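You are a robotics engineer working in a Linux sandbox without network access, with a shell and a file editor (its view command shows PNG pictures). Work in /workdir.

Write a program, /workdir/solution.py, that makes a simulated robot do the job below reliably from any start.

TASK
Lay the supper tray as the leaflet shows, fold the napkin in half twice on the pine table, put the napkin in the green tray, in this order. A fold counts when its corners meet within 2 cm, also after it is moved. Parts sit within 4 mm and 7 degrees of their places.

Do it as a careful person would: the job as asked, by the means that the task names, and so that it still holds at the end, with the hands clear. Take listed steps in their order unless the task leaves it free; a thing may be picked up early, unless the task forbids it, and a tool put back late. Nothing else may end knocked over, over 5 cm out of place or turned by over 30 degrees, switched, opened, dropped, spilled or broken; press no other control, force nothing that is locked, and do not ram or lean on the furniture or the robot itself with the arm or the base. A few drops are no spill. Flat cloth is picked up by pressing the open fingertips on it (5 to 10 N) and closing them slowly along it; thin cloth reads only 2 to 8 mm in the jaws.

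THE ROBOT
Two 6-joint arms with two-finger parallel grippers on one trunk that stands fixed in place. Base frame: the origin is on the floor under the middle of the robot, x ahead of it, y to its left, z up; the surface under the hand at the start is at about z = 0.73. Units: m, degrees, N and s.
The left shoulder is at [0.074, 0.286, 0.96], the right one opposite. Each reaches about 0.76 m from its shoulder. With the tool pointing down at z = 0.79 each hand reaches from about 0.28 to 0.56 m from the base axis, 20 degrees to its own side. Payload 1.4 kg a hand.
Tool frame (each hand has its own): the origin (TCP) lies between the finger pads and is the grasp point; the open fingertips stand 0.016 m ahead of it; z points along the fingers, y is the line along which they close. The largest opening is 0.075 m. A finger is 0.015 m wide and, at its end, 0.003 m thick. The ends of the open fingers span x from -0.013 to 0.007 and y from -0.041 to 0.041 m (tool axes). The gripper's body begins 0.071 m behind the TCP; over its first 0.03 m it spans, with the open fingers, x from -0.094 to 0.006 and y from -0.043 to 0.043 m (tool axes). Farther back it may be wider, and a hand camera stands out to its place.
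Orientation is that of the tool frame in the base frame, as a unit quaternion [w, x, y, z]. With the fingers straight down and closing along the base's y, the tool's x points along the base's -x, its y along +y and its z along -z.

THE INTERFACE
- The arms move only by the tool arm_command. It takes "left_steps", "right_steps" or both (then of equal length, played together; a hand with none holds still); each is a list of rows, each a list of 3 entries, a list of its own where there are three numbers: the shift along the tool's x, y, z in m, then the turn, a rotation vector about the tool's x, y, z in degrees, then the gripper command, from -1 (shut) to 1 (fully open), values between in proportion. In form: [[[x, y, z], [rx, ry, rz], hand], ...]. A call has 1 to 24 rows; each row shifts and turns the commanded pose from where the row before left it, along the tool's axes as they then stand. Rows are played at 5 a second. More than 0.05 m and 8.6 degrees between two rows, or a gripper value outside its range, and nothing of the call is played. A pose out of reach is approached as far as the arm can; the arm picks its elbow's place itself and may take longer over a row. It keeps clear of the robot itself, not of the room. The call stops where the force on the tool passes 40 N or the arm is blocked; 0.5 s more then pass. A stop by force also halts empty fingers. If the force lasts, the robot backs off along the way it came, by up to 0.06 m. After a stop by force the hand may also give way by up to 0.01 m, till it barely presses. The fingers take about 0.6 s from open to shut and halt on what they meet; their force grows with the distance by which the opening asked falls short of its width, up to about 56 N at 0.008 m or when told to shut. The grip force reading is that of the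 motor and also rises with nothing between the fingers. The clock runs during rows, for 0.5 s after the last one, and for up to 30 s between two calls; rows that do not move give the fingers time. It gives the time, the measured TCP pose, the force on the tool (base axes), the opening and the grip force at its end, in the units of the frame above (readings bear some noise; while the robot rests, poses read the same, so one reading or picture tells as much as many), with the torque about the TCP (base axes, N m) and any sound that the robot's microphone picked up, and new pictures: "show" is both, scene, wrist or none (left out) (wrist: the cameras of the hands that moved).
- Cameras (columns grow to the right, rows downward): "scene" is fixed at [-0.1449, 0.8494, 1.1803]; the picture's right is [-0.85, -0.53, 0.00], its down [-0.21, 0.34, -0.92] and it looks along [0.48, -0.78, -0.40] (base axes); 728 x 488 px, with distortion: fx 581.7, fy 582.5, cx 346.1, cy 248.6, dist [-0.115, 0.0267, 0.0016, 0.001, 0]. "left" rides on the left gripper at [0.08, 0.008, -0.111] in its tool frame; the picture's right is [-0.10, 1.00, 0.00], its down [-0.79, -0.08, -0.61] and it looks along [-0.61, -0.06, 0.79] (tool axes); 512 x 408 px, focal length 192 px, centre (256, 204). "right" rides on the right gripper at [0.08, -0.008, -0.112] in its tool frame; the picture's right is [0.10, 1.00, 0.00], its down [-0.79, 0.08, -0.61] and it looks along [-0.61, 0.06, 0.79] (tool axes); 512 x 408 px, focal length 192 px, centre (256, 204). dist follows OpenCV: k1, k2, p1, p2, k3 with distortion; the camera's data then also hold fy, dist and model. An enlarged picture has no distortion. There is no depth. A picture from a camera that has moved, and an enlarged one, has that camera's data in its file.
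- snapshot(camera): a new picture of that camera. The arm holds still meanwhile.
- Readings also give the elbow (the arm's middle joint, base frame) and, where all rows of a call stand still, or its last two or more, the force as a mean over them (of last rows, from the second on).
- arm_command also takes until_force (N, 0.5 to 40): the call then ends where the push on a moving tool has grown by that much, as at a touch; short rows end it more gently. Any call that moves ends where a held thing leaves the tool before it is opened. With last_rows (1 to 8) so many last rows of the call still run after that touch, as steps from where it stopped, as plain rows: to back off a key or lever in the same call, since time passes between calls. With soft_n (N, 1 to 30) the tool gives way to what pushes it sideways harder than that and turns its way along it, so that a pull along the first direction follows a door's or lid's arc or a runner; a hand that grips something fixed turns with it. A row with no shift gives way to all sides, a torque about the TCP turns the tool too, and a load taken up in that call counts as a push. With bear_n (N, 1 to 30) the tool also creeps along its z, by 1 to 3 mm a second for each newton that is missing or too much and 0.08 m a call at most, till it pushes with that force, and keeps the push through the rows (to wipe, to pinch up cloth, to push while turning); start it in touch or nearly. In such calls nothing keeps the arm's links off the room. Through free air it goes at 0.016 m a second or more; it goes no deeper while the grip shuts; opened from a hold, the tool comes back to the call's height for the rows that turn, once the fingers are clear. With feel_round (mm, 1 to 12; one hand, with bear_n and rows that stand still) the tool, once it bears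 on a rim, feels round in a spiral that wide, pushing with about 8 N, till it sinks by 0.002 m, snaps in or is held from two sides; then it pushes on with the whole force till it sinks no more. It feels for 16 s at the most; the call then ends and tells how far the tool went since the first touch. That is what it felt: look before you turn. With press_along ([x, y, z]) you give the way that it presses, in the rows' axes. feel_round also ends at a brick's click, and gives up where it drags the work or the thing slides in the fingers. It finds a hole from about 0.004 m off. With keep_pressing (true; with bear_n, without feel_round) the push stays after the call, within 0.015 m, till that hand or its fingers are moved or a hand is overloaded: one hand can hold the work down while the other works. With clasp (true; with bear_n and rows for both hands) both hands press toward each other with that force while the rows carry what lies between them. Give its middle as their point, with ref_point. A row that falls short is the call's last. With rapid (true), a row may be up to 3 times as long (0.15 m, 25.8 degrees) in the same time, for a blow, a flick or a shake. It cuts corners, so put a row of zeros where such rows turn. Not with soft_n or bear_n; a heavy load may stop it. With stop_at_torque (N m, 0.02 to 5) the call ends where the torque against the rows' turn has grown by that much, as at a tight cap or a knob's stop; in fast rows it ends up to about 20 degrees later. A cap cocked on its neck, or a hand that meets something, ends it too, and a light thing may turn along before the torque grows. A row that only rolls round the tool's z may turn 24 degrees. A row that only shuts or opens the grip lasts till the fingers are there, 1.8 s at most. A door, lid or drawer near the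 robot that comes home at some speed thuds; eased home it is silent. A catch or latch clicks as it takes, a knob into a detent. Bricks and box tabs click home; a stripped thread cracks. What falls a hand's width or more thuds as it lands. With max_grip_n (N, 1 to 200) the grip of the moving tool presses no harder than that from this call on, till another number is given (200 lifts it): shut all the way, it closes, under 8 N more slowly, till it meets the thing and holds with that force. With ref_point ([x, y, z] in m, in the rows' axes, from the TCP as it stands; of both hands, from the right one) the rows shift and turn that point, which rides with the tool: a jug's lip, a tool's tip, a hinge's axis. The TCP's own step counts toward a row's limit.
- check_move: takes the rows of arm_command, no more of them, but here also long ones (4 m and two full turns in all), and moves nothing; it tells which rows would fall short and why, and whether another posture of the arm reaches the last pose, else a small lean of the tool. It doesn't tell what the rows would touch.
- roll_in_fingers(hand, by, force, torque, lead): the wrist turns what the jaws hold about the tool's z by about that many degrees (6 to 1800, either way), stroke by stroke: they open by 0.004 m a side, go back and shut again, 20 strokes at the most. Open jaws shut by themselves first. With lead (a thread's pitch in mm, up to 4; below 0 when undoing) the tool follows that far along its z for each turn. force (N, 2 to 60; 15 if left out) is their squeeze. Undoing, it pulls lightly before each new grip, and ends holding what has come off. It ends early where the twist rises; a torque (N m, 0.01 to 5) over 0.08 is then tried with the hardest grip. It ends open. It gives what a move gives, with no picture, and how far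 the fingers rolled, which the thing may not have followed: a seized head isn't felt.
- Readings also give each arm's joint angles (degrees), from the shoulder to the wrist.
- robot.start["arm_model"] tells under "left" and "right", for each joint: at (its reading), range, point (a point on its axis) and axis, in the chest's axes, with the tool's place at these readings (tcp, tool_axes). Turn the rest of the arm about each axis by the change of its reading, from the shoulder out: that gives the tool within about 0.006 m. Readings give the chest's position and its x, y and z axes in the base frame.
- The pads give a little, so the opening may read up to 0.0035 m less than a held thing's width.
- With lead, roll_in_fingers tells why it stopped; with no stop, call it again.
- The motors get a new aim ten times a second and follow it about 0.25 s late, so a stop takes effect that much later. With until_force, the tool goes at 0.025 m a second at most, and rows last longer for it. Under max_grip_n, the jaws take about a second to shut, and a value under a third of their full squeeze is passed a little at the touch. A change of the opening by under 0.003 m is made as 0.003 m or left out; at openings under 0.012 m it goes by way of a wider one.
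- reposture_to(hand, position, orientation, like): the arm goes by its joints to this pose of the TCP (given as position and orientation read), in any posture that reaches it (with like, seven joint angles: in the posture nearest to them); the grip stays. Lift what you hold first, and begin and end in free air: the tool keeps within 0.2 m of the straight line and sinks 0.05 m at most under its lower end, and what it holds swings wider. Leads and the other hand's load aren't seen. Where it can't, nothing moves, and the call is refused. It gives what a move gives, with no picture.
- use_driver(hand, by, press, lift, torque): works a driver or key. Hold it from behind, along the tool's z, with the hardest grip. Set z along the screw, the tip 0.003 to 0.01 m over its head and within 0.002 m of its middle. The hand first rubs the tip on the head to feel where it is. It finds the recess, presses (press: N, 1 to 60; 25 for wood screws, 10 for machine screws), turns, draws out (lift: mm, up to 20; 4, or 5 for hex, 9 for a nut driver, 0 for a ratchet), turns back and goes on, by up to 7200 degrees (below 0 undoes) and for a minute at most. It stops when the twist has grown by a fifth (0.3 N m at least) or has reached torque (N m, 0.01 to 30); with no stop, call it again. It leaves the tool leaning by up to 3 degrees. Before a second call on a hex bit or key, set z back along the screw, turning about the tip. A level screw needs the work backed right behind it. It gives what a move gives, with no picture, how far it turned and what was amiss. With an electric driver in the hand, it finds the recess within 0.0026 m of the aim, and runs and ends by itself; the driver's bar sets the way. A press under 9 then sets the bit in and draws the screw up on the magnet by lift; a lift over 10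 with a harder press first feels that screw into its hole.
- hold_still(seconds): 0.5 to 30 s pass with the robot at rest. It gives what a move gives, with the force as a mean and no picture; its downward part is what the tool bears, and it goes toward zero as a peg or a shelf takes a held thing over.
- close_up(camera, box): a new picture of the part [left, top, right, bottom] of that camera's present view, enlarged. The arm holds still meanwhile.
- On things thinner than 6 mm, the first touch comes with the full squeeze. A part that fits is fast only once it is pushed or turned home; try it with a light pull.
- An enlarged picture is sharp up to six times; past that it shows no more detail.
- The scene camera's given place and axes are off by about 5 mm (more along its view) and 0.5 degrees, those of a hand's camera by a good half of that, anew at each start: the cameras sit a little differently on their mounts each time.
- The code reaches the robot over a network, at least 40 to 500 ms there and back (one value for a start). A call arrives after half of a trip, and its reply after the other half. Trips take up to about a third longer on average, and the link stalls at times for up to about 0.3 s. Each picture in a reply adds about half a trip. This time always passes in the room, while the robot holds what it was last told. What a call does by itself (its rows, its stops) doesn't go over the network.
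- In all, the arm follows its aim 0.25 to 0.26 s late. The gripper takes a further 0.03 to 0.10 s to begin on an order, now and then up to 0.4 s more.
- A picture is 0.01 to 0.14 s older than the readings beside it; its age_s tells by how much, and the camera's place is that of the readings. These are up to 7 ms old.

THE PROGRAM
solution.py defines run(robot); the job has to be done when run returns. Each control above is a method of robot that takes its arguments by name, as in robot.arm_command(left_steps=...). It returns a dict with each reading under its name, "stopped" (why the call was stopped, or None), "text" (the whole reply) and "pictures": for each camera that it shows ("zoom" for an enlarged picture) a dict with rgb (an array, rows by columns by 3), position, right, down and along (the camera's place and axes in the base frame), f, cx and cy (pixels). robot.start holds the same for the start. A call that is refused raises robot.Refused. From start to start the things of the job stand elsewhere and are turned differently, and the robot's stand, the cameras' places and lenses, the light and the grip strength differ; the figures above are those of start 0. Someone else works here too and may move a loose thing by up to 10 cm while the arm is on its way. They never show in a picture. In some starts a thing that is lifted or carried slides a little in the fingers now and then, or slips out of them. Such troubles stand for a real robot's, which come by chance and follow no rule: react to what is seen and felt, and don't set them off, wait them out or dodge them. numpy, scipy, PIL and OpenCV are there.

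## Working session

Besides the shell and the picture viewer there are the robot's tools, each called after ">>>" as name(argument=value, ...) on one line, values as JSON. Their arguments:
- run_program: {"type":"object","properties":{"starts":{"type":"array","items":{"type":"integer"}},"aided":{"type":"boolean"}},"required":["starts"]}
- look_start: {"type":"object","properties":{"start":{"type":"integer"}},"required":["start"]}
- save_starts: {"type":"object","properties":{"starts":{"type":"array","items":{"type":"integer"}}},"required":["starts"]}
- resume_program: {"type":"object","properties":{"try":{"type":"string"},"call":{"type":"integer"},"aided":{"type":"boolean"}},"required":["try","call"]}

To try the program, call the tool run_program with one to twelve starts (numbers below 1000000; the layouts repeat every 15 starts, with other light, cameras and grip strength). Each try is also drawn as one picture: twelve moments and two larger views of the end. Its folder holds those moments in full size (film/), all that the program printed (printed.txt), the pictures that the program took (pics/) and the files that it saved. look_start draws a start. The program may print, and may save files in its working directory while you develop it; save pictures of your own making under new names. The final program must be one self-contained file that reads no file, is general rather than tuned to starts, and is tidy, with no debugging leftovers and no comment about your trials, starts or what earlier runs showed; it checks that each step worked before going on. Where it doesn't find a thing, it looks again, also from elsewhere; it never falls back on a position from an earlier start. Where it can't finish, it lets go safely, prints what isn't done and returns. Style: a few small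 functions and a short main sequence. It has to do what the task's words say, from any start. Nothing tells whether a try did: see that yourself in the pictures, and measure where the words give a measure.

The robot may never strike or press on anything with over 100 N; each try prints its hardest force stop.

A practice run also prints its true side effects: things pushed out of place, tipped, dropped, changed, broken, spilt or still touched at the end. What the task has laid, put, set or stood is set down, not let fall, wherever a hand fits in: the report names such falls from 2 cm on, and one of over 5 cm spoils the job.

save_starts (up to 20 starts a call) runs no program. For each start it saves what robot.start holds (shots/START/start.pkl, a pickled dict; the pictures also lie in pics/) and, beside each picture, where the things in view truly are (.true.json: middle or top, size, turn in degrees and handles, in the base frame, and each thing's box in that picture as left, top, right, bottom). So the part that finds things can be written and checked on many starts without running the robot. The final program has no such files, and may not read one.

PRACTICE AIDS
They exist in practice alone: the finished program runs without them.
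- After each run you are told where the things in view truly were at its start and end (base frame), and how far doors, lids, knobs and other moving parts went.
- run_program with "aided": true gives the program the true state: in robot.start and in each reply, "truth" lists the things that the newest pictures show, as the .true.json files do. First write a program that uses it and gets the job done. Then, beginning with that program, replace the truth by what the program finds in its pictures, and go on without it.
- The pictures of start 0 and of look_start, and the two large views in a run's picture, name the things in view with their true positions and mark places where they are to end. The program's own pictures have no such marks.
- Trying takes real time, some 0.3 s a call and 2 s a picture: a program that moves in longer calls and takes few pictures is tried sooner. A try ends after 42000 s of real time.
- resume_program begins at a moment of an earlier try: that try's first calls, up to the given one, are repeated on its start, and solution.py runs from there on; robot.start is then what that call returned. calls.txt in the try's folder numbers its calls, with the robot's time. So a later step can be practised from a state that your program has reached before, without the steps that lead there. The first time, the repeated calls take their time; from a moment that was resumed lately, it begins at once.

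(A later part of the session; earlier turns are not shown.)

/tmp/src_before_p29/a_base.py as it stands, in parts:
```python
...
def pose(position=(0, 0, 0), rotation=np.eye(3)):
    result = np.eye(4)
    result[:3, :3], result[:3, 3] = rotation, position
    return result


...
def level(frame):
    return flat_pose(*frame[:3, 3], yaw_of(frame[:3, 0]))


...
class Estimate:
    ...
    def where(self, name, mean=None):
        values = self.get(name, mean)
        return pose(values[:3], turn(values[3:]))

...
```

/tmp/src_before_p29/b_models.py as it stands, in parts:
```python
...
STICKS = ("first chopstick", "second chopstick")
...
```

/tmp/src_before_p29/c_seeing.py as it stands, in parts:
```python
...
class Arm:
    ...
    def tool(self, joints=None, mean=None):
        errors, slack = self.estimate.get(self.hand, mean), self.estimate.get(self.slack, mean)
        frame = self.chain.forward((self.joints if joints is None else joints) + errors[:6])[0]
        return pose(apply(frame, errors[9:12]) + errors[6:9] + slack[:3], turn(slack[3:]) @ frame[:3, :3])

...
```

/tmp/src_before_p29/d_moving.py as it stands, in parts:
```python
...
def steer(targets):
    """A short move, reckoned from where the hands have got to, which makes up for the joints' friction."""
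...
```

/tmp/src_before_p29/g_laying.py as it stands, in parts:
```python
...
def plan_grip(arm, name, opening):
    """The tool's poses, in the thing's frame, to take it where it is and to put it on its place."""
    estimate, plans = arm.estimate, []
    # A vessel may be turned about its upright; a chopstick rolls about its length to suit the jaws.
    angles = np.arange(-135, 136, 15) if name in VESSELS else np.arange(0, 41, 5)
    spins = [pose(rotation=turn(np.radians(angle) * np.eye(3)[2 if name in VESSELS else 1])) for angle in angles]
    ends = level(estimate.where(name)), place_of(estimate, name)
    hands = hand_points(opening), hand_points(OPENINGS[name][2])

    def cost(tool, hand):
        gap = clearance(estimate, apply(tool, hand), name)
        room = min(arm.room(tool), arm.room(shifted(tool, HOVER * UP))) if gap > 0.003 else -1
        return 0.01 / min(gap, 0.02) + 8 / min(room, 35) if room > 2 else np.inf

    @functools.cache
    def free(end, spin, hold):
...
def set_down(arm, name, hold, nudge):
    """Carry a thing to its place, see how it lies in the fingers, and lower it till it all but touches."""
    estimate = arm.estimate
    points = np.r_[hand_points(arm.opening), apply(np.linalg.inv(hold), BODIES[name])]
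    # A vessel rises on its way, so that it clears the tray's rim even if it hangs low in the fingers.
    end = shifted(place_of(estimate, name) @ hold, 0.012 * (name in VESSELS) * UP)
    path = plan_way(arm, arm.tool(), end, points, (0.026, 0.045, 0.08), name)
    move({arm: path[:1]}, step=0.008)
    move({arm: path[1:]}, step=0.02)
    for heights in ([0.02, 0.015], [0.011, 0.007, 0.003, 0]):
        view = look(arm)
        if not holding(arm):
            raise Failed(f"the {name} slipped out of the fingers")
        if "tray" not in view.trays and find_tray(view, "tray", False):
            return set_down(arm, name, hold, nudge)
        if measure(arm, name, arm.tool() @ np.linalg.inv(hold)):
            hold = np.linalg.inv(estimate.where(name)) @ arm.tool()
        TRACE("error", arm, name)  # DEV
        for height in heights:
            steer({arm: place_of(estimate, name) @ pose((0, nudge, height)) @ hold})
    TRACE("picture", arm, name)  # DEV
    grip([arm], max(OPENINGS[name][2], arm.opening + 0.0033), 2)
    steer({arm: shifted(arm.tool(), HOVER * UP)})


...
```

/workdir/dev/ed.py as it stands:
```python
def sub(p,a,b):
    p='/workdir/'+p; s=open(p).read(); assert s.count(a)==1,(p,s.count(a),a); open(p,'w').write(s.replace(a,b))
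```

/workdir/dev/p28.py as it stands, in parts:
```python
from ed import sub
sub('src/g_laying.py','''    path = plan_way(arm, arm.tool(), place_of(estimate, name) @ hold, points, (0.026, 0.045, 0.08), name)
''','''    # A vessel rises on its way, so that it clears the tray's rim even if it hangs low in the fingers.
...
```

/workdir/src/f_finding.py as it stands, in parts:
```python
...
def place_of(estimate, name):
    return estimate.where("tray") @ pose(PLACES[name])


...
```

```bash
cd /workdir/dev; cp -r ../src /tmp/src_before_p30; cat > p30.py <<'E'
from ed import sub
sub('src/g_laying.py','''    ends = level(estimate.where(name)), place_of(estimate, name)
''','''    # Righting a thing that leans makes the hand lean instead.
    upright = level(estimate.where(name))
    ends = upright, place_of(estimate, name) @ np.linalg.inv(estimate.where(name)) @ upright
''')
sub('src/g_laying.py','''    for heights in ([0.02, 0.015], [0.011, 0.007, 0.003, 0]):
''','''    for heights in [[0.02, 0.015]] + 3 * [[0.011, 0.007, 0.003, 0]]:
''')
sub('src/g_laying.py','''            steer({arm: place_of(estimate, name) @ pose((0, nudge, height)) @ hold})
''','''            target = place_of(estimate, name) @ pose((0, nudge, height)) @ hold
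            steer({arm: target})
        # A vessel that stays high stands on its ring instead of in it.
        if not height and (name in STICKS or (arm.tool() - target)[2, 3] < 0.0027):
            break
''')
E
python3 p30.py; cat ../src/j_folding.py
```

```text
# ---------------------------------------------------------------- folding the napkin

GATHERING = 0.049    # the opening from which the jaws gather the first fold
INSET = 0.016        # how far from the napkin's sides they do so


def extent(values):
    if len(values) < 10:
        raise Failed("the napkin's edge is not in sight")
    return np.quantile(values, (0.002, 0.998))


def ends_of(view, frame, height=0.0):
    """Where the napkin begins and ends along this frame's y axis."""
    x, y = cloth_points(from_above(view, TABLE + height), frame).T
    TRACE("NOTE ends", np.round(extent(y[np.abs(x) < 0.02]) * 1e3))  # DEV
    return extent(y[np.abs(x) < 0.02])


def end_of_strip(view, frame, side):
    """How far the middle of the strip's left (1) or right (-1) end lies from this frame's origin."""
    x, y = cloth_points(from_above(view), frame).T
    edge = extent(y[np.abs(x) < 0.02])[int(side > 0)]
    near, far = extent(x[np.abs(y - edge + side * 0.025) < 0.01])
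    middle = (2 * (min(near, far - 0.148) + NAPKIN / 4) + far - NAPKIN / 4) / 3    # the far hem is seen at a slant
    TRACE("NOTE end", round(middle * 1e3), round(edge * 1e3))  # DEV
    return np.array([np.clip(middle, -0.02, 0.02), edge, 0])


def side_of(view, frame):
    """Of the napkin's side at this frame's origin: where it begins and ends along x, and where it lies along y."""
    masks = from_above(view)
    masks["cloth"] = ndimage.binary_dilation(masks["cloth"], iterations=7, mask=masks["pale"])    # seen flat, it pales
    x, y = cloth_points(masks, frame).T
    outward = y * view.arm.side
    near, far = extent(x[(outward < -0.02) & (outward > -0.06)])
    TRACE("side", view.arm.hand, round(near * 1e3), round(far * 1e3))  # DEV
    return near, far, view.arm.side * extent(outward[np.abs(x) < 0.03])[1]


def from_side(arm, frame, spot):
    """The tool's pose at this spot when it faces the napkin's side as squarely as the arm's reach allows."""
    for yaw in (90, 83, 76):
        with contextlib.suppress(Failed):
            choices = [frame[:3, :3] @ pointing(-arm.side * yaw, tilt) for tilt in range(5, 41, 5)]
            return tips_at(spot, reaching(arm, [spot, spot + HOVER * UP], choices, GATHERING))
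    raise Failed("the napkin is out of reach")


def aim_at_middle(arms, frame, biases):
    """The hands' poses on the middles of the napkin's two sides, and how much of each side's length is in rucks."""
    sides = {arm: frame @ pose((0, arm.side * NAPKIN / 2, 0)) for arm in arms}
    targets = {arm: from_side(arm, frame, apply(sides[arm], (0, -arm.side * INSET, CLOTH))) for arm in arms}
    rucks = {}
    for (arm, view), bias in zip(hover(targets, GATHERING).items(), biases):
        near, far, edge = side_of(view, sides[arm])
        if abs(edge) > 0.025 or abs(near + far) > 0.06:
            spread_napkin(arms, rucked=True)
            raise Failed("the napkin's side is not where it was seen")
        spot = apply(sides[arm], ((near + far) / 2 + bias, edge - arm.side * INSET, CLOTH))
        targets[arm] = from_side(arm, frame, spot)
        rucks[arm] = NAPKIN - (far - near)
    return targets, rucks


def pinch_ridge(frame, targets):
    """Pinch up a ridge across the napkin; how much farther ahead than it should each side then begins and ends."""
    press(targets, 9)
    for arm in targets:
        feel_height(arm, CLOTH)
    rub(targets, 0.018)
    TRACE("napkin", "gathered")  # DEV
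    ease_off(targets, 0.005, 0.011)
    reply = shut(list(targets), 0.009, show="wrist")
    TRACE("napkin", "pinched")  # DEV
    sides = [side_of(look(arm, reply), pose(tip(arm) + arm.side * INSET * frame[:3, 1], frame[:3, :3]))[:2]
             for arm in targets]
    return np.subtract(sides, (0.015 - NAPKIN / 2, NAPKIN / 2 - 0.021)).T


def take_by_middle(arms):
    """Spread the napkin and pinch up its middle line, one hand at each side; its frame and the hands' poses."""
    biases = np.zeros(2)
    for leeway in np.linspace(0, 0.005, 9):    # each try leaves a crease
        frame = spread_napkin(arms, rucked=leeway > 0)
        targets, rucks = aim_at_middle(arms, frame, biases)
        rucked = {arm: targets[arm] for arm in arms if not -0.018 < rucks[arm] < 0.01 + 4 * leeway}
        if not rucked:
            short, skews = pinch_ridge(frame, targets)
            # Where much of a side's near half seems to be missing, the green tray hides it.
            even = max([np.ptp([*skews, 0]), *short[short < 0.045]]) < 0.0095 + leeway
            if even and all(0.0004 < arm.opening < 0.004 for arm in arms):
                return frame, targets
            biases = np.clip(biases + 0.004 * np.sign(skews) * (np.abs(skews) > 0.008), -0.005, 0.005)
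        print("Trying the first fold again:", "the napkin is rucked" if rucked else "its middle line was missed")
        smooth(rucked or targets)
    raise Failed("the fingers do not get hold of the napkin's middle line")


def rub(targets, opening):
    """Slowly close or open the fingers while they press at these poses."""
    stroke({arm: [(target, width, arm.load) for width in np.linspace(arm.asked, opening, 7)[1:]]
            for arm, target in targets.items()})


def smooth(targets):
    """Draw a ridge flat by opening the fingers while they press on either side of it."""
    grip(list(targets), 0.032)
    press(targets, 9)
    rub(targets, WIDE)
    TRACE("napkin", "smoothed")  # DEV
    ease_off(targets, 0.01, 0.03, HOVER)


def place_for_strip(arm):
    """Where the napkin is to lie after its first fold: beyond the tray, its left end in easy reach of this arm."""
    def strain(middles, yaw):
        wrist = middles + (apply(flat_pose(0, 0, 0, yaw), (-0.085, 0.14, 0)) - arm.chain.points[0])[:2]
        too_far = np.maximum(np.linalg.norm(wrist, axis=1) - 0.455, 0)
        return (0.0004 * yaw) ** 2 + 0.015 * (middles[:, 1] - wish[1, 3]) ** 2 + 0.013 * too_far ** 2

    gaps = {"green tray": 0.05, "tray": 0.022, "stand": 0.025, "leaflet": 0.005}
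    wish = flat_pose(arm.estimate.get("tray")[0] + 0.22, -0.125)
    return free_place(arm.estimate, (0.1, NAPKIN / 2), gaps, wish, strain)[0]


def fold_across(arms):
    """The first fold: lift the napkin by its middle line and lay it down with both halves trailing."""
    estimate, place = arms[0].estimate, place_for_strip(arms[1])
    TRACE("NOTE strip", np.round(place[:2, 3] - [estimate.get("tray")[0], 0], 3), round(yaw_of(place[:3, 0])))  # DEV
    frame, targets = take_by_middle(arms)
    axes = {arm: frame[:3, :3].T @ targets[arm][:3, :3] for arm in arms}
    half = np.linalg.norm(tip(arms[0]) - tip(arms[1])) / 2 + 0.001
    hem = apply(place, np.linspace((0.1, -half, 0.005), (0.1, half, 0.005), 9))
    run = np.clip(min(box_gaps(estimate, hem + 0.05 * UP, ["leaflet"]).min() - 0.045,
                      0.66 - np.linalg.norm((hem[0] - arms[1].chain.points[0])[:2])), 0, 0.04)
    TRACE("NOTE strip", "run", round(run * 1e3))  # DEV

    def station(arm, base, x, height, lean):
        point = apply(base, (x, arm.side * half, height))
        leans = sorted(range(0, 61, 5), key=lambda other: abs(other - lean))
        return tips_at(point, reaching(arm, [point], [base[:3, :3] @ leaned(axes[arm], AHEAD, a) for a in leans], 0))

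    move({arm: [shifted(arm.tool(), 0.04 * UP), station(arm, frame, 0, 0.175, 10),
                station(arm, place, 0.1 + run, 0.17, 40)] for arm in arms}, step=0.02)
    check_held(arms)
    # On this arc the cloth stays taut, so its hems trail and can't buckle under.
    way = [(0.095 + run, 0.15, 40), (0.0, 0.128, 40), (-0.052, 0.085, 35), (-0.078, 0.035, 25), (-0.09, 0.012, 25)]
    move({arm: [station(arm, place, *stop) for stop in way] for arm in arms}, step=0.02)
    check_held(arms)
    move({arm: [shifted(arm.tool(), (-0.002, 0, 0.004))] for arm in arms}, opening=0.016)
    move({arm: [shifted(arm.tool(), by) for by in ((-0.006, 0, 0.025), (0, 0, 0.075))] for arm in arms}, step=0.015)
    expect_napkin(arms, place[:3, 3])


def layer_left(arm, end):
    """Whether cloth still lies flat beyond the outer finger, which then has taken the top layer alone."""
    beyond = np.abs((GRID - tip(arm)[:2]) @ end[:2, :2] - (0.015, 0.021)) < (0.01, 0.007)
    return from_above(glance(arm))["cloth"][beyond.all(axis=2)].mean() > 0.5


def scoop_end(arm, end):
    """Gather both layers at this frame's origin: one finger holds them down, the other sweeps in from the table.

    It tells the hand's axes, and the frame of the strip's end as it was last seen.
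    """
    wide, narrow, force, depth = 0.052, 0.022, 6, 0.044
    axes = reaching(arm, [apply(end, (0, -0.02, height)) for height in (0, HOVER)],
                    [end[:3, :3] @ pointing(0, tilt) for tilt in range(20, 36, 2)], wide)

    def sweep(opening):
        rolled = leaned(axes, -end[:3, 1], np.degrees(step / opening))
        return finger_at(apply(end, (0, -depth, 2 * CLOTH)), rolled, -end[:3, 1], opening)

    # A thin hold means that the cloth slid away under the inner finger, so that finger is then set lower.
    for step, thinnest, straight_hem in ((0.002, 0.00205, 1), (0.001, 0.0018, 0), (0.0014, 0.0014, 0)):
        end = end @ pose(end_of_strip(hover({arm: sweep(wide)}, wide)[arm], end, 1) * (straight_hem, 1, 1))
        press({arm: sweep(wide)}, force)
        feel_height(arm, CLOTH)
        TRACE("tips", arm)  # DEV
        stroke({arm: [(sweep(opening), opening, force) for opening in np.linspace(wide, narrow, 8)[1:]]})
        ease_off({arm: advanced(arm.tool(), 0.3 * difference(arm.tool(), sweep(narrow)))}, 0.004, 0.008)
        TRACE("tips", arm)  # DEV
        shut([arm], 0.007, -0.011 * end[:3, 1] - 0.004 * UP)
        for _ in range(3):
            if arm.opening > 0.004:    # the hem stands across the jaws; it turns when they move off it
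                grip([arm], 0.018, 2)
                steer({arm: shifted(arm.tool(), 0.006 * end[:3, 0])})
                shut([arm], 0.007, -0.005 * end[:3, 1] - 0.002 * UP)
                thinnest = min(thinnest, 0.0018)
                TRACE("NOTE unjam", round(arm.opening * 1e3, 1))  # DEV
        TRACE("tips", arm)  # DEV
        TRACE("picture0", arm)  # DEV
        TRACE("napkin", "scooped")  # DEV
        if thinnest < arm.opening < 0.004 and not layer_left(arm, end):
            return axes, end
        grip([arm], narrow, 2)
        move({arm: [shifted(arm.tool(), HOVER * UP)]}, step=0.012)
    raise Failed("the fingers do not hold the two layers neatly")


def find_folded(arms, shares, within):
    """The frame of the napkin, which should be folded to these shares of its depth and width."""
    corners, model = find_napkin(arms)[0], SQUARE * (*shares, 0) * NAPKIN / 2
    frame = frame_of(corners, model)
    if np.linalg.norm(corners - apply(frame, model), axis=1).max() > within:
        raise Failed("the napkin's corners do not meet")
    return frame


def crease(arm, edge, spots, yaw, opening):
    """Press the fold at this frame's origin flat, with the fingertips at these spots."""
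    def target(x, y):
        point = apply(edge, (x, y, 3 * CLOTH))
        choices = [edge[:3, :3] @ pointing(yaw, tilt) for tilt in (10, 15, 20, 25, 30, 35, 5)]
        return {arm: tips_at(point, reaching(arm, [point, point + HOVER * UP], choices, opening))}

    edge = edge @ pose(ends_of(hover(target(0, -0.02), opening)[arm], edge, 0.008)[1] * LEFT)
    for spot in spots:
        move({arm: [shifted(target(*spot)[arm], 0.04 * UP)]})
        press(target(*spot), 8)
        ease_off(target(*spot), 0.01, 0.025, 0.04)


def stripe_gaps(view, end):
    """Where along this frame's x axis the stripe next to the napkin's open end is covered or bent."""
    x, y = ((GRID[from_above(view, TABLE + 4 * CLOTH)["white"]] - end[:2, 3]) @ end[:2, :2]).T
    bins, lines = np.linspace(-0.06, 0.06, 16), []
    for skew in np.arange(-0.25, 0.26, 0.05):
        cells = np.histogram2d(x, y - skew * x, (bins, np.linspace(0.018, 0.066, 13)))[0]
        lines += list((cells[:, 1:] + cells[:, :-1]).T > 0)
    return bins[1:][~max(lines, key=np.sum)] - 0.004


def skim(arm, way, opening):
    """Go down from the first of these poses to the second, and on through the others close above the cloth."""
    move({arm: way[:1]}, opening=opening)
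    move({arm: way[1:2]}, step=0.012)
    steer({arm: way[1]})
    move({arm: way[2:]}, step=0.008)


def lay_wings(arm, end):
    """Where a corner of the top layer stays turned back, hook a finger under it and tip it over; the end's frame."""
    arc = np.array([(0.03, 0.105, 0.06), (0.03, 0.105, 0.011), (0.04, 0.062, 0.01), (0.045, 0.055, 0.022),
                    (0.047, 0.04, 0.029), (0.05, 0.02, 0.022), (0.05, 0.005, 0.012), (0.05, -0.02, 0.011),
                    (0.05, -0.02, 0.06)])
    choices = [leaned(pointing(0, tilt), -LEFT, lean) for lean in (20, 10, 0) for tilt in (20, 15, 25, 30, 10, 35, 5)]
    side = 0
    for _ in range(4):
        above = apply(end, (0, 0.04, 0.04))
        axes = reaching(arm, [above + HOVER * UP], [end[:3, :3] @ pointing(0, tilt) for tilt in (20, 25, 30)], 0.016)
        view = look(arm, move({arm: [tips_at(above + HOVER * UP, axes)]}, opening=0.016, show="wrist"))
        end = end @ pose(ends_of(view, end)[0] * LEFT)
        gaps = stripe_gaps(view, end)
        TRACE("NOTE gaps", np.round(gaps * 1e3))  # DEV
        TRACE("napkin", "wings")  # DEV
        if not len(gaps):
            break
        side = -side if side and np.ptp(gaps) > 0.06 else np.copysign(1, gaps.mean())
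        points = apply(end, arc * (side, 1, 1))
        axes = reaching(arm, points, [end[:3, :3] @ choice for choice in choices], 0)
        skim(arm, [tips_at(point, axes) for point in points], 0.0)
    return end


def press_corner(arm, end):
    """Stroke the outermost corner out and press it down, as it may have been bent."""
    points = apply(end, [(0.035, 0.055, 0.05), (0.035, 0.055, 0.011), (0.063, 0.022, 0.01)])
    axes = reaching(arm, points, [end[:3, :3] @ pointing(0, tilt) for tilt in (20, 15, 25, 30, 10, 35, 5)], 0.028)
    skim(arm, [tips_at(point, axes) for point in points], 0.028)
    target = tips_at(points[-1] - 0.007 * UP, axes)
    stroke({arm: [(target, arm.asked, force) for force in (0, 3, 6, 8, 8)]})
    ease_off({arm: target}, 0.01, 0.025, HOVER)


def fold_along(arms):
    """The second fold: roll the strip's left end over to its right end, low above the cloth, and stroke it out."""
    left, right = arms
    strip = find_folded(arms, (0.48, 1), 0.02)
    TRACE("napkin", "FOLD1")  # DEV
    move({left: [lookout(0.3, 0.2, 1.02, -10, 15)]})
    # Left round, the first fold is a stiff tube that would wind up instead of bending over.
    first_fold = strip @ flat_pose(-0.24 * NAPKIN, 0.08, 0, 90)
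    crease(right, first_fold, [(x, -0.012) for x in (-0.05, -0.03, 0.03, 0.05)], -90, 0.04)
    TRACE("napkin", "pressed")  # DEV
    axes, taken = scoop_end(right, strip @ pose(NAPKIN / 2 * LEFT))
    beyond, end = (tip(right) - taken[:3, 3]) @ strip[:3, 0], strip @ pose(-NAPKIN / 2 * LEFT)
    last = reaching(right, [apply(end, (0, y, 0.01)) for y in (-0.02, 0.04)],
                    [end[:3, :3] @ pointing(0, tilt) for tilt in (20, 25, 30, 15)], 0.016)

    def station(y, height):
        point, share = apply(end, (beyond + 0.001, y, height)), np.interp(y, (0.12, 0.25), (1, 0))
        return tips_at(point, reaching(right, [point], [turn(share * turn_of(last @ axes.T)) @ axes], 0))

    way = [(0.279, 0.034), (0.244, 0.052), (0.14, 0.052), (0.08, 0.045)]
    for stops in (way, way[-1:], way[-1:]):
        reply = move({right: [station(*stop) for stop in stops]}, step=0.012, show="wrist")
        check_held([right])
        slid = end_of_strip(look(right, reply), end, -1)
        end = end @ pose(slid)
        if slid[1] > -0.012:
            break
    # The farther the other end has slid toward the hand, the more cloth hangs beyond the jaws.
    surplus = np.clip(NAPKIN - 0.011 - (taken - end)[:3, 3] @ strip[:3, 1], 0, 0.015)
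    TRACE("NOTE surplus", round(surplus * 1e3, 1))  # DEV
    move({right: [station(0.047 + surplus, 0.045), station(0.035 + surplus, 0.018)]}, step=0.012)
    TRACE("napkin", "down")  # DEV
    move({right: [station(0.033 + surplus, 0.013)]}, step=0.006, opening=0.016)
    move({right: [station(-0.0225, 0.011), station(-0.0225, 0.06)]}, step=0.012)
    end = lay_wings(right, end)
    press_corner(right, end)
    expect_napkin(arms, apply(end, (0, NAPKIN / 4, 0)))
    TRACE("scene", apply(end, (0, 0.08, 0)), 0.14)  # DEV


def take_by_fold(arm, edge):
    """Slide one finger under the fold at this frame's origin and shut the other on it; the hand's tilt."""
    wide, lift, outward = 0.04, 0.027, edge[:3, 1]
    axes = reaching(arm, [apply(edge, (0, y, z)) for y, z in ((-0.03, 0.02), (0, 0.02), (0, 0.02 + HOVER))],
                    [edge[:3, :3] @ leaned(pointing(0, tilt), -LEFT, lean)
                     for lean in (58, 52, 45) for tilt in np.arange(5, 41, 2.5)], wide)

    def below(y, height=0.002, opening=wide, flatter=0):
        return finger_at(apply(edge, (0, y, height)), leaned(axes, -outward, flatter), outward, opening)

    more = next((more for more in (8, 4) if ease_of(arm, below(-0.008, lift, 0, more), 0) > 0.7), 0)
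    TRACE("NOTE more", more)  # DEV
    # A thin hold has only the outer layer. A fold that has no overhang gets one when its foot is pushed in.
    for depth, thinnest in ((0.019, 0.00185), (0.029, 0.0016), (0.036, 0.001)):
        fold = ends_of(hover({arm: below(0.012)}, wide)[arm], edge, 0.008)[1]
        if abs(fold) > 0.03:
            raise Failed("the fold is not where it was seen")
        press({arm: below(fold + 0.01)}, 2.5)
        felt = (arm.tool() - below(0))[2, 3]
        stroke({arm: [(below(fold + y, felt + 0.002), wide, 0.3) for y in np.linspace(0.01, -depth - 0.003, 6)]})
        TRACE("drift", "under", {arm: below(fold - depth, felt + 0.002)})  # DEV
        TRACE("tips", arm)  # DEV
        # The better the jaws are in line with the cloth, the less they roll its outer layer round the fold.
        rows = [(0.008, wide, more / 2)] + [(lift - 0.3 * width, width, more) for width in np.linspace(wide, 0, 7)]
        stroke({arm: [(below(fold - depth, felt + height, width, flatter), width, 0)
                      for height, width, flatter in rows]})
        TRACE("tips", arm)  # DEV
        TRACE("HELD", round(arm.opening * 1e3, 1))  # DEV
        TRACE("napkin", "held")  # DEV
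        if arm.opening > thinnest:
            return np.degrees(np.arcsin(edge[:3, 0] @ axes[:, 2]))
        grip([arm], wide, 2)
        move({arm: [below(fold + 0.015, felt + lift)]}, step=0.015)
    raise Failed("the fingers do not get hold of the fold")


def draw_into_tray(arm, tilt):
    """Draw the napkin over the green tray's rim, its open end trailing, and lay it down inside."""
    green = arm.estimate.where("green tray")

    def station(y, height, lean):
        for ahead, back, raised in itertools.product((0, 0.01, 0.025), range(0, 41, 8), (0, 12, 24)):
            axes = green[:3, :3] @ leaned(pointing(0, tilt - back), -LEFT, lean - raised)
            target = tips_at(apply(green, (ahead, y, height)), axes)
            if ease_of(arm, target, 0.016) > 0.6 and allowed(arm, [shifted(target, -0.005 * AHEAD)], arm.asked):
                TRACE("station", ahead, back, raised)  # DEV
                return target
        raise Failed("the green tray is out of reach")

    move({arm: [shifted(arm.tool(), (0, 0.02, 0.03))]}, step=0.012)
    for stop in [(-0.17, 0.075, 42), (-0.07, 0.065, 42), (0, 0.055, 42), (0.066, 0.04, 30), (0.07, 0.025, 25)]:
        move({arm: [station(*stop)]}, step=0.016)
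        check_held([arm])
    TRACE("scene", tip(arm) - (0, 0.06, 0.02), 0.17)  # DEV
    TRACE("napkin", "carried")  # DEV
    grip([arm], 0.016, 2)
    for stop in [(0.1, 0.07, 25), (0.08, 0.13, 12)]:
        move({arm: [station(*stop)]}, step=0.02)


def put_away(arms):
    """Crease the napkin's last fold, take it there and put it in the green tray."""
    left, right = arms
    edge = find_folded(arms, (0.48, 0.51), 0.027) @ pose(NAPKIN / 4 * LEFT)
    TRACE("napkin", "FOLD2")  # DEV
    crease(right, edge, [(x, -0.02) for x in (0.04, -0.04, 0)], 0, 0.014)    # so that it can't roll when it is gripped
    TRACE("napkin", "creased")  # DEV
    if np.linalg.norm((edge[:3, 3] - left.chain.points[0])[:2]) > 0.655:    # too far for the left hand
        spot = apply(edge, (0, -0.025, 2 * CLOTH))
        pull({right: [(spot, spot + 0.06 * edge[:3, 1])]})
        edge = edge @ pose(0.06 * LEFT)
        TRACE("napkin", "drawn")  # DEV
    move({right: [shifted(right.tool(), (-0.035, 0, 0.065)), lookout(0.33, -0.33, 0.95, 20, 5)]})
    TRACE("scene", edge[:3, 3], 0.12)  # DEV
    draw_into_tray(left, take_by_fold(left, edge))
    inside = np.abs(cloth_points(overview(arms), left.estimate.where("green tray"))).max(axis=1) < GREEN_HALF + 0.01
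    TRACE("NOTE inside", round(inside.mean(), 3), len(inside))  # DEV
    TRACE("scene", left.estimate.get("green tray")[:3], 0.14)  # DEV
    TRACE("napkin", "TRAY")  # DEV
    if inside.mean() < 0.95:
        raise Failed("the napkin is not inside the green tray")
```

```bash
cd /workdir; cat src/h_touch.py; cat src/i_napkin.py
```

```text
# ---------------------------------------------------------------- touching the cloth

STIFFNESS = np.array([80, 80, 80, 11, 10, 10])    # of the joints, in N m for each radian


def tip(arm):
    return apply(arm.tool(), (0, 0, TIP))


def bearing(arm, target, force, torque=0.0):
    """The command under which the fingertips, held up at this pose, press straight down with that force."""
    joints = arm.joints_for(target)[0]
    jacobian = arm.chain.forward(joints + arm.estimate.get(arm.hand)[:6])[1]
    torques = jacobian.T @ np.r_[-force * UP, torque + np.cross(TIP * target[:3, 2], -force * UP)]
    return arm.chain.forward(joints + torques / STIFFNESS)[0]


def stroke(plans, **options):
    """Lead each arm through its rows of (pose, opening, downward force)."""
    for arm, plan in plans.items():
        for target, _, _ in plan:
            arm.check_reach(target)
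    for arm, plan in plans.items():
        arm.load = max(arm.load, *(force for _, _, force in plan))
    reply = play({arm: [(bearing(arm, target, force), opening) for target, opening, force in plan]
                  for arm, plan in plans.items()}, **options)
    if reply["stopped"]:
        raise Failed(f"a stroke was stopped: {reply['stopped']}")
    for arm, plan in plans.items():
        arm.load = plan[-1][2]
    return reply


def feel_height(arm, height):
    """Take in that the fingertips rest this high above the table."""
    def residuals(mean):
        return (apply(arm.tool(mean=mean), (0, 0, TIP))[2:] - TABLE - height) / 0.0006
    arm.estimate.update(residuals, [arm.hand, arm.slack], 12)


def ease_of(arm, target, opening):
    """1 where the joints and the hand's body have room to spare at this pose, 0 or less where they have none."""
    hand = hand_points(opening)
    body = apply(target, hand[hand[:, 2] < -0.03])
    gap = min(clearance(arm.estimate, body), box_gaps(arm.estimate, body, BOXES).min(), body[:, 2].min() - TABLE)
    return min(arm.room(target) / 22, gap / 0.01, 1)


def easiest(arm, choices, opening):
    """Of these choices of fingertip points and tool axes, the first that is reached about as easily as any."""
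    merits = []
    for points, axes in choices:
        merits.append(min(ease_of(arm, tips_at(point, axes), opening) for point in points))
        if merits[-1] == 1:
            break
    TRACE("reaching", arm.hand, i := int(np.argmax(np.array(merits) >= 0.75 * max(merits))), round(merits[i], 2))  # DEV
    if max(merits) < 0.1:
        raise Failed("the napkin is out of reach")
    return next(choice for choice, merit in zip(choices, merits) if merit >= 0.75 * max(merits))


def reaching(arm, points, choices, opening):
    """Which of these tool axes suit all the points."""
    return easiest(arm, [(points, axes) for axes in choices], opening)[1]


def hover(targets, opening):
    """Bring the hands above these poses; what each sees from there."""
    roomy = all(arm.room(shifted(target, 0.07 * UP)) > 0 for arm, target in targets.items())
    reply = move({arm: [shifted(target, height * UP) for height in [0.07] * roomy + [HOVER]]
                  for arm, target in targets.items()}, opening=opening, show="wrist")
    return {arm: look(arm, reply) for arm in targets}


def press(targets, force):
    """Set the fingertips down at these poses and let them bear on the table."""
    above = {arm: shifted(target, 0.022 * UP) for arm, target in targets.items()}
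    for _ in range(3):
        move({arm: [above[arm]] for arm in targets}, step=0.02, max_grip_n=200)
        TRACE("NOTE above", *[np.round(difference(above[arm], arm.tool())[:3] * 1e3) for arm in targets])  # DEV
        if max(np.linalg.norm(difference(arm.tool(), above[arm])[:3]) for arm in targets) < 0.009:
            break
    else:
        raise Failed("a hand does not follow its commands")
    stages = list(zip((0.012, 0.005, 0, 0, 0, 0), np.array([0, 0, 0, 1, 2, 3]) * force / 3))
    stroke({arm: [(shifted(target, height * UP), arm.asked, load) for height, load in stages]
            for arm, target in targets.items()})
    TRACE("drift", "press", targets)  # DEV


def ease_off(targets, *heights):
    """Take the load off the fingertips, which press at these poses, and raise them."""
    TRACE("drift", "ease", targets)  # DEV
    stroke({arm: [(target, arm.asked, arm.load / 2)]
            + [(shifted(target, height * UP), arm.asked, 0) for height in (0, *heights)]
            for arm, target in targets.items()})


def shut(arms, height, shift=0.0, **options):
    """Shut the jaws on the gathered cloth, with the fingertips clear of the table so that they draw no more in."""
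    shares = (0.25, 0.5, 0.75, 1, 1) if np.any(shift) else (1 / 3, 2 / 3, 1)
    if max(abs(tip(arm)[2] - TABLE - height) for arm in arms) > 0.0015:
        steer({arm: shifted(arm.tool(), (TABLE + height - tip(arm)[2]) * UP) for arm in arms})
    reply = play({arm: [(shifted(arm.aim, share * shift), (1 - share) * arm.asked) for share in shares]
                  for arm in arms}, **options)
    TRACE("HELD", [round(a.opening * 1e3, 1) for a in arms], [float(round((tip(a)[2] - TABLE) * 1e3, 1)) for a in arms])  # DEV
    return reply


def check_held(arms):
    if min(arm.opening for arm in arms) < 0.0004:
        raise Failed("the napkin is not in the fingers")


# ---------------------------------------------------------------- spreading the napkin

# The napkin's corners in its own frame: far left, near left, near right, far right.
SQUARE = np.pad(rectangle(1, 1), ((0, 0), (0, 1)))


def cloth_points(masks, frame):
    """The points that the napkin covers, in a frame that lies on it or near it."""
    blue = ndimage.binary_opening(masks["cloth"])
    patches = ndimage.label(ndimage.binary_dilation(blue, iterations=5))[0]
    nearness = np.exp(-np.sum((GRID[blue] - frame[:2, 3]) ** 2, axis=1) / 0.25 ** 2) * (masks["blue"][blue] + 0.25)
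    if nearness.sum() < 100:
        raise Failed("the napkin is not in sight")
    weights = np.bincount(patches[blue], nearness)
    blue &= (weights > 0.3 * weights.max())[patches]
    striped = ndimage.binary_dilation(blue, np.ones((1, 9))) & (masks["cloth"] | masks["white"])
    return (GRID[striped] - frame[:2, 3]) @ frame[:2, :2]


def expect_napkin(arms, near):
    arms[0].estimate.reset("napkin", near, [0.1] * 3)


def find_napkin(arms):
    """The napkin's corners, and which of them lie clear of other things."""
    estimate, masks, corners = arms[0].estimate, overview(arms), []
    near = flat_pose(*estimate.get("napkin")[:2])
    near = near @ flat_pose(0, 0, 0, (cv2.minAreaRect(np.float32(cloth_points(masks, near)))[2] + 45) % 90 - 45)
    points = np.pad(cloth_points(masks, near), ((0, 0), (0, 1)))
    for way in SQUARE:
        around = points[np.linalg.norm(points - points[np.argmax(points @ way)], axis=1) < 0.025]
        corners.append(way * ((way * around).max(axis=0) + 0.0015))    # blur rounds the corner off
    corners = apply(near, corners)
    clear = box_gaps(estimate, corners + 0.01 * UP, ["green tray", "stand"]) > 0.003
    TRACE("corners", corners, clear)  # DEV
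    return corners, clear


def frame_of(corners, model, weights=(1, 1, 1, 1)):
    """The level frame in which the model's corners come nearest to these."""
    middles = [np.average(points, axis=0, weights=weights) for points in (corners, model)]
    seen, own = ((points - middle) @ (1, 1j, 0) for points, middle in zip((corners, model), middles))
    return flat_pose(*middles[0], np.angle(np.sum(weights * seen * own.conj()), deg=True)) @ pose(-middles[1])


def free_place(estimate, half, gaps, wish, strain):
    """The frame near the wish where a rectangle keeps these gaps with least strain; how much it beats the wish."""
    def cost(middles, yaw):
        total = 0.002 * np.sum((middles - wish[:2, 3]) ** 2, axis=1) + strain(middles, yaw)
        for name in gaps.keys() & estimate.slots.keys():
            other = estimate.where(name)
            axes = np.c_[flat_pose(0, 0, 0, yaw)[:2, :2], other[:2, :2]]
            apart = np.abs((middles - other[:2, 3]) @ axes) - np.abs(axes.T @ axes) @ np.r_[half, BOXES[name].half]
            total += np.maximum(gaps[name] - apart.max(axis=1), 0) ** 2 + 9 * np.minimum(apart.max(axis=1), 0) ** 2
        return np.sqrt(total.min()), *middles[total.argmin()], yaw

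    nearby = GRID[np.abs(GRID - wish[:2, 3]).max(axis=2) < 0.15]
    least, x, y, yaw = min(cost(nearby, yaw) for yaw in range(-20, 26))
    return flat_pose(x, y, TABLE, yaw), cost(wish[None, :2, 3], yaw_of(wish[:3, 0]))[0] - least


def pull(ways):
    """Press each hand's fingertips on the cloth and draw it along one of that hand's ways, from begin to end."""
    starts, shifts, force = {}, {}, 5
    for arm, own in ways.items():
        choices = [([begin, end, begin + HOVER * UP, end + HOVER * UP],
                    pointing(yaw_of(end - arm.chain.points[0]) + arm.side * aside, tilt))
                   for begin, end in own for aside in (0, 30) for tilt in (15, 5, 25, 35, 45)]
        (begin, end, *_), axes = easiest(arm, choices, 0.014)
        # The soft joints trail by some millimetres.
        starts[arm], shifts[arm] = tips_at(begin + CLOTH * UP, axes), end - begin + 0.007 * unit(end - begin)
    shares = np.linspace(0, 1, 3 + int(max(map(np.linalg.norm, shifts.values())) / 0.008))[1:]
    hover(starts, 0.014)
    press(starts, force)
    # Going ahead before going aside clears the tray's corner.
    stroke({arm: [(shifted(starts[arm], shift * share ** np.array([0.8, 1.5, 1])), arm.asked, force)
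                  for share in shares] for arm, shift in shifts.items()})
    ease_off({arm: shifted(starts[arm], shift) for arm, shift in shifts.items()}, 0.008, 0.025, HOVER)


def stretch(arms, corners, place, pair):
    """Draw a left and a right corner of the napkin to where they belong when it lies flat in this place."""
    ways = {}
    for arm, i in zip(arms, pair):
        shift = apply(place, SQUARE[i] * NAPKIN / 2) - corners[i]
        spots = [corners[i] - place[:3, :3] @ (SQUARE[i] * (inset, 0.028, 0)) for inset in (0.028, 0.05, 0.075, 0.11)]
        ways[arm] = [(spot, spot + share * shift) for share in (1, 0.6) for spot in spots]
    pull(ways)


def slide(arms, frame, place):
    """Draw the flat napkin from one place to the other."""
    ahead = (place - frame)[0, 3] > -0.005
    pull({arm: [(apply(frame, (x, y, 0)), apply(place, (x, y, 0)))
                for x in ((0.06, 0.09, 0.03, 0) if ahead else (-0.04, 0)) for y in sides]
          for arm, sides in zip(arms, ((0.09, 0.06), (-0.13,)))})


def free_corner(arm, corner):
    """Free a corner that is caught in the green tray's wall: pinch it short, and lever the fingers against the rim."""
    foot, wide, hardest, freed = pose(corner, arm.estimate.where("green tray")[:3, :3]), 0.052, 0.0, False

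    def beside_wall(gap, opening, lean=-3):    # this lean puts the load on the finger that gathers
        return foot @ finger_at(np.array([0.014, -gap, CLOTH]), leaned(pointing(0, 10), -LEFT, lean), LEFT, opening)

    hover({arm: beside_wall(0.015, wide)}, wide)
    press({arm: beside_wall(0.015, wide)}, 7)
    stroke({arm: [(beside_wall(0.002 + 0.15 * width, width), width, 7 if width > 0.01 else 2)
                  for width in [*np.linspace(wide, 0.016, 8)[1:], 0.008, 0, 0]]})
    TRACE("NOTE corner", arm.opening)  # DEV
    TRACE("tips", arm)  # DEV
    for torque in np.clip(np.arange(0, 3.6, 0.2), 0.7, 3):
        lean, gap = -np.degrees(np.arcsin(arm.tool()[:3, 2] @ foot[:3, 1])), (corner - tip(arm)) @ foot[:3, 1]
        if lean > 63 or not 0.001 < arm.opening < 0.004:
            break
        levering = bearing(arm, beside_wall(gap, 0, lean + 3), 10, -torque * foot[:3, 0])
        reply = play({arm: [(levering, 0.0)] * 2}, rapid=True)
        felt = reply[arm.hand + "_wrist_torque"] @ foot[:3, 0]
        hardest, freed = max(hardest, felt), felt < hardest - 0.35 or (gap > 0.045 and max(hardest, felt) < 0.3)
        TRACE("NOTE lever", torque, round(lean, 1), arm.opening, round(gap * 1e3), round(felt, 2), round((tip(arm)[2] - TABLE) * 1e3), reply['left_force'], reply['stopped'])  # DEV
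        if reply["stopped"] or freed:
            break
    arm.load, gap = 0.0, 0.04 if freed else 0.018
    move({arm: [shifted(arm.tool(), (0, -0.022 * freed, 0.008))]})
    press({arm: beside_wall(gap, 0)}, 7)
    TRACE("tips", arm)  # DEV
    # Gathering in reverse leaves no pleat.
    stroke({arm: [(beside_wall(gap, width), width, 7) for width in np.linspace(0, wide, 8)[1:]]})
    ease_off({arm: beside_wall(gap, wide)}, 0.01, 0.025, HOVER)
    TRACE("tips", arm)  # DEV
    TRACE("caught")  # DEV


def spread_napkin(arms, rucked=False):
    """Draw the napkin flat and clear of the other things; its frame."""
    def strain(middles, yaw):
        return (0.0009 * yaw) ** 2 + 0.4 * np.maximum(middles[:, 0] - 0.552, 0) ** 2

    estimate, model, corners, caught = arms[0].estimate, SQUARE * NAPKIN / 2, np.zeros((4, 3)), False
    gaps = {"green tray": 0.018, "tray": 0.002, "stand": 0.006, "leaflet": 0.012}
    for pulls in range(10):
        before, (corners, clear) = corners, find_napkin(arms)
        frame = frame_of(corners, model, clear + 0.05)
        place, gain = free_place(estimate, model[0, :2], gaps, frame, strain)
        touching = box_gaps(estimate, corners, ["green tray"]) < 0.003
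        stayed = touching & (np.linalg.norm(corners - before, axis=1) < 0.006)
        slack, *pair = max((clear[i] * clear[j] * (np.linalg.norm(model[i] - model[j])
                                                   - np.linalg.norm(corners[i] - corners[j])), i, j)
                           for i, j in itertools.product((0, 1), (2, 3)))
        # A corner that merely lies beside the wall lets the rest of the napkin come to its place.
        caught = stayed.any() and (caught or gain + slack > 0.017)
        TRACE("NOTE spread", np.round(difference(frame, place)[[0, 1, 5]] * [1e3, 1e3, 57.3]), "gain", round(gain * 1e3), "slack", round(slack * 1e3), pair, "caught" * int(caught))  # DEV
        if caught:
            free_corner(arms[0], corners[stayed][0])
        elif slack > 0.013 + 0.002 * pulls or (rucked and not pulls):
            stretch(arms, corners, place, pair)
        elif gain > 0.01 + 0.001 * pulls or (touching & ~stayed).any():
            slide(arms, frame, place)
        else:
            return frame
        if touching.any():    # a caught corner drags the tray along
            estimate.put("green tray", estimate.where("green tray"), ON_TABLE)
    raise Failed("the napkin does not come to lie flat and free")
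```

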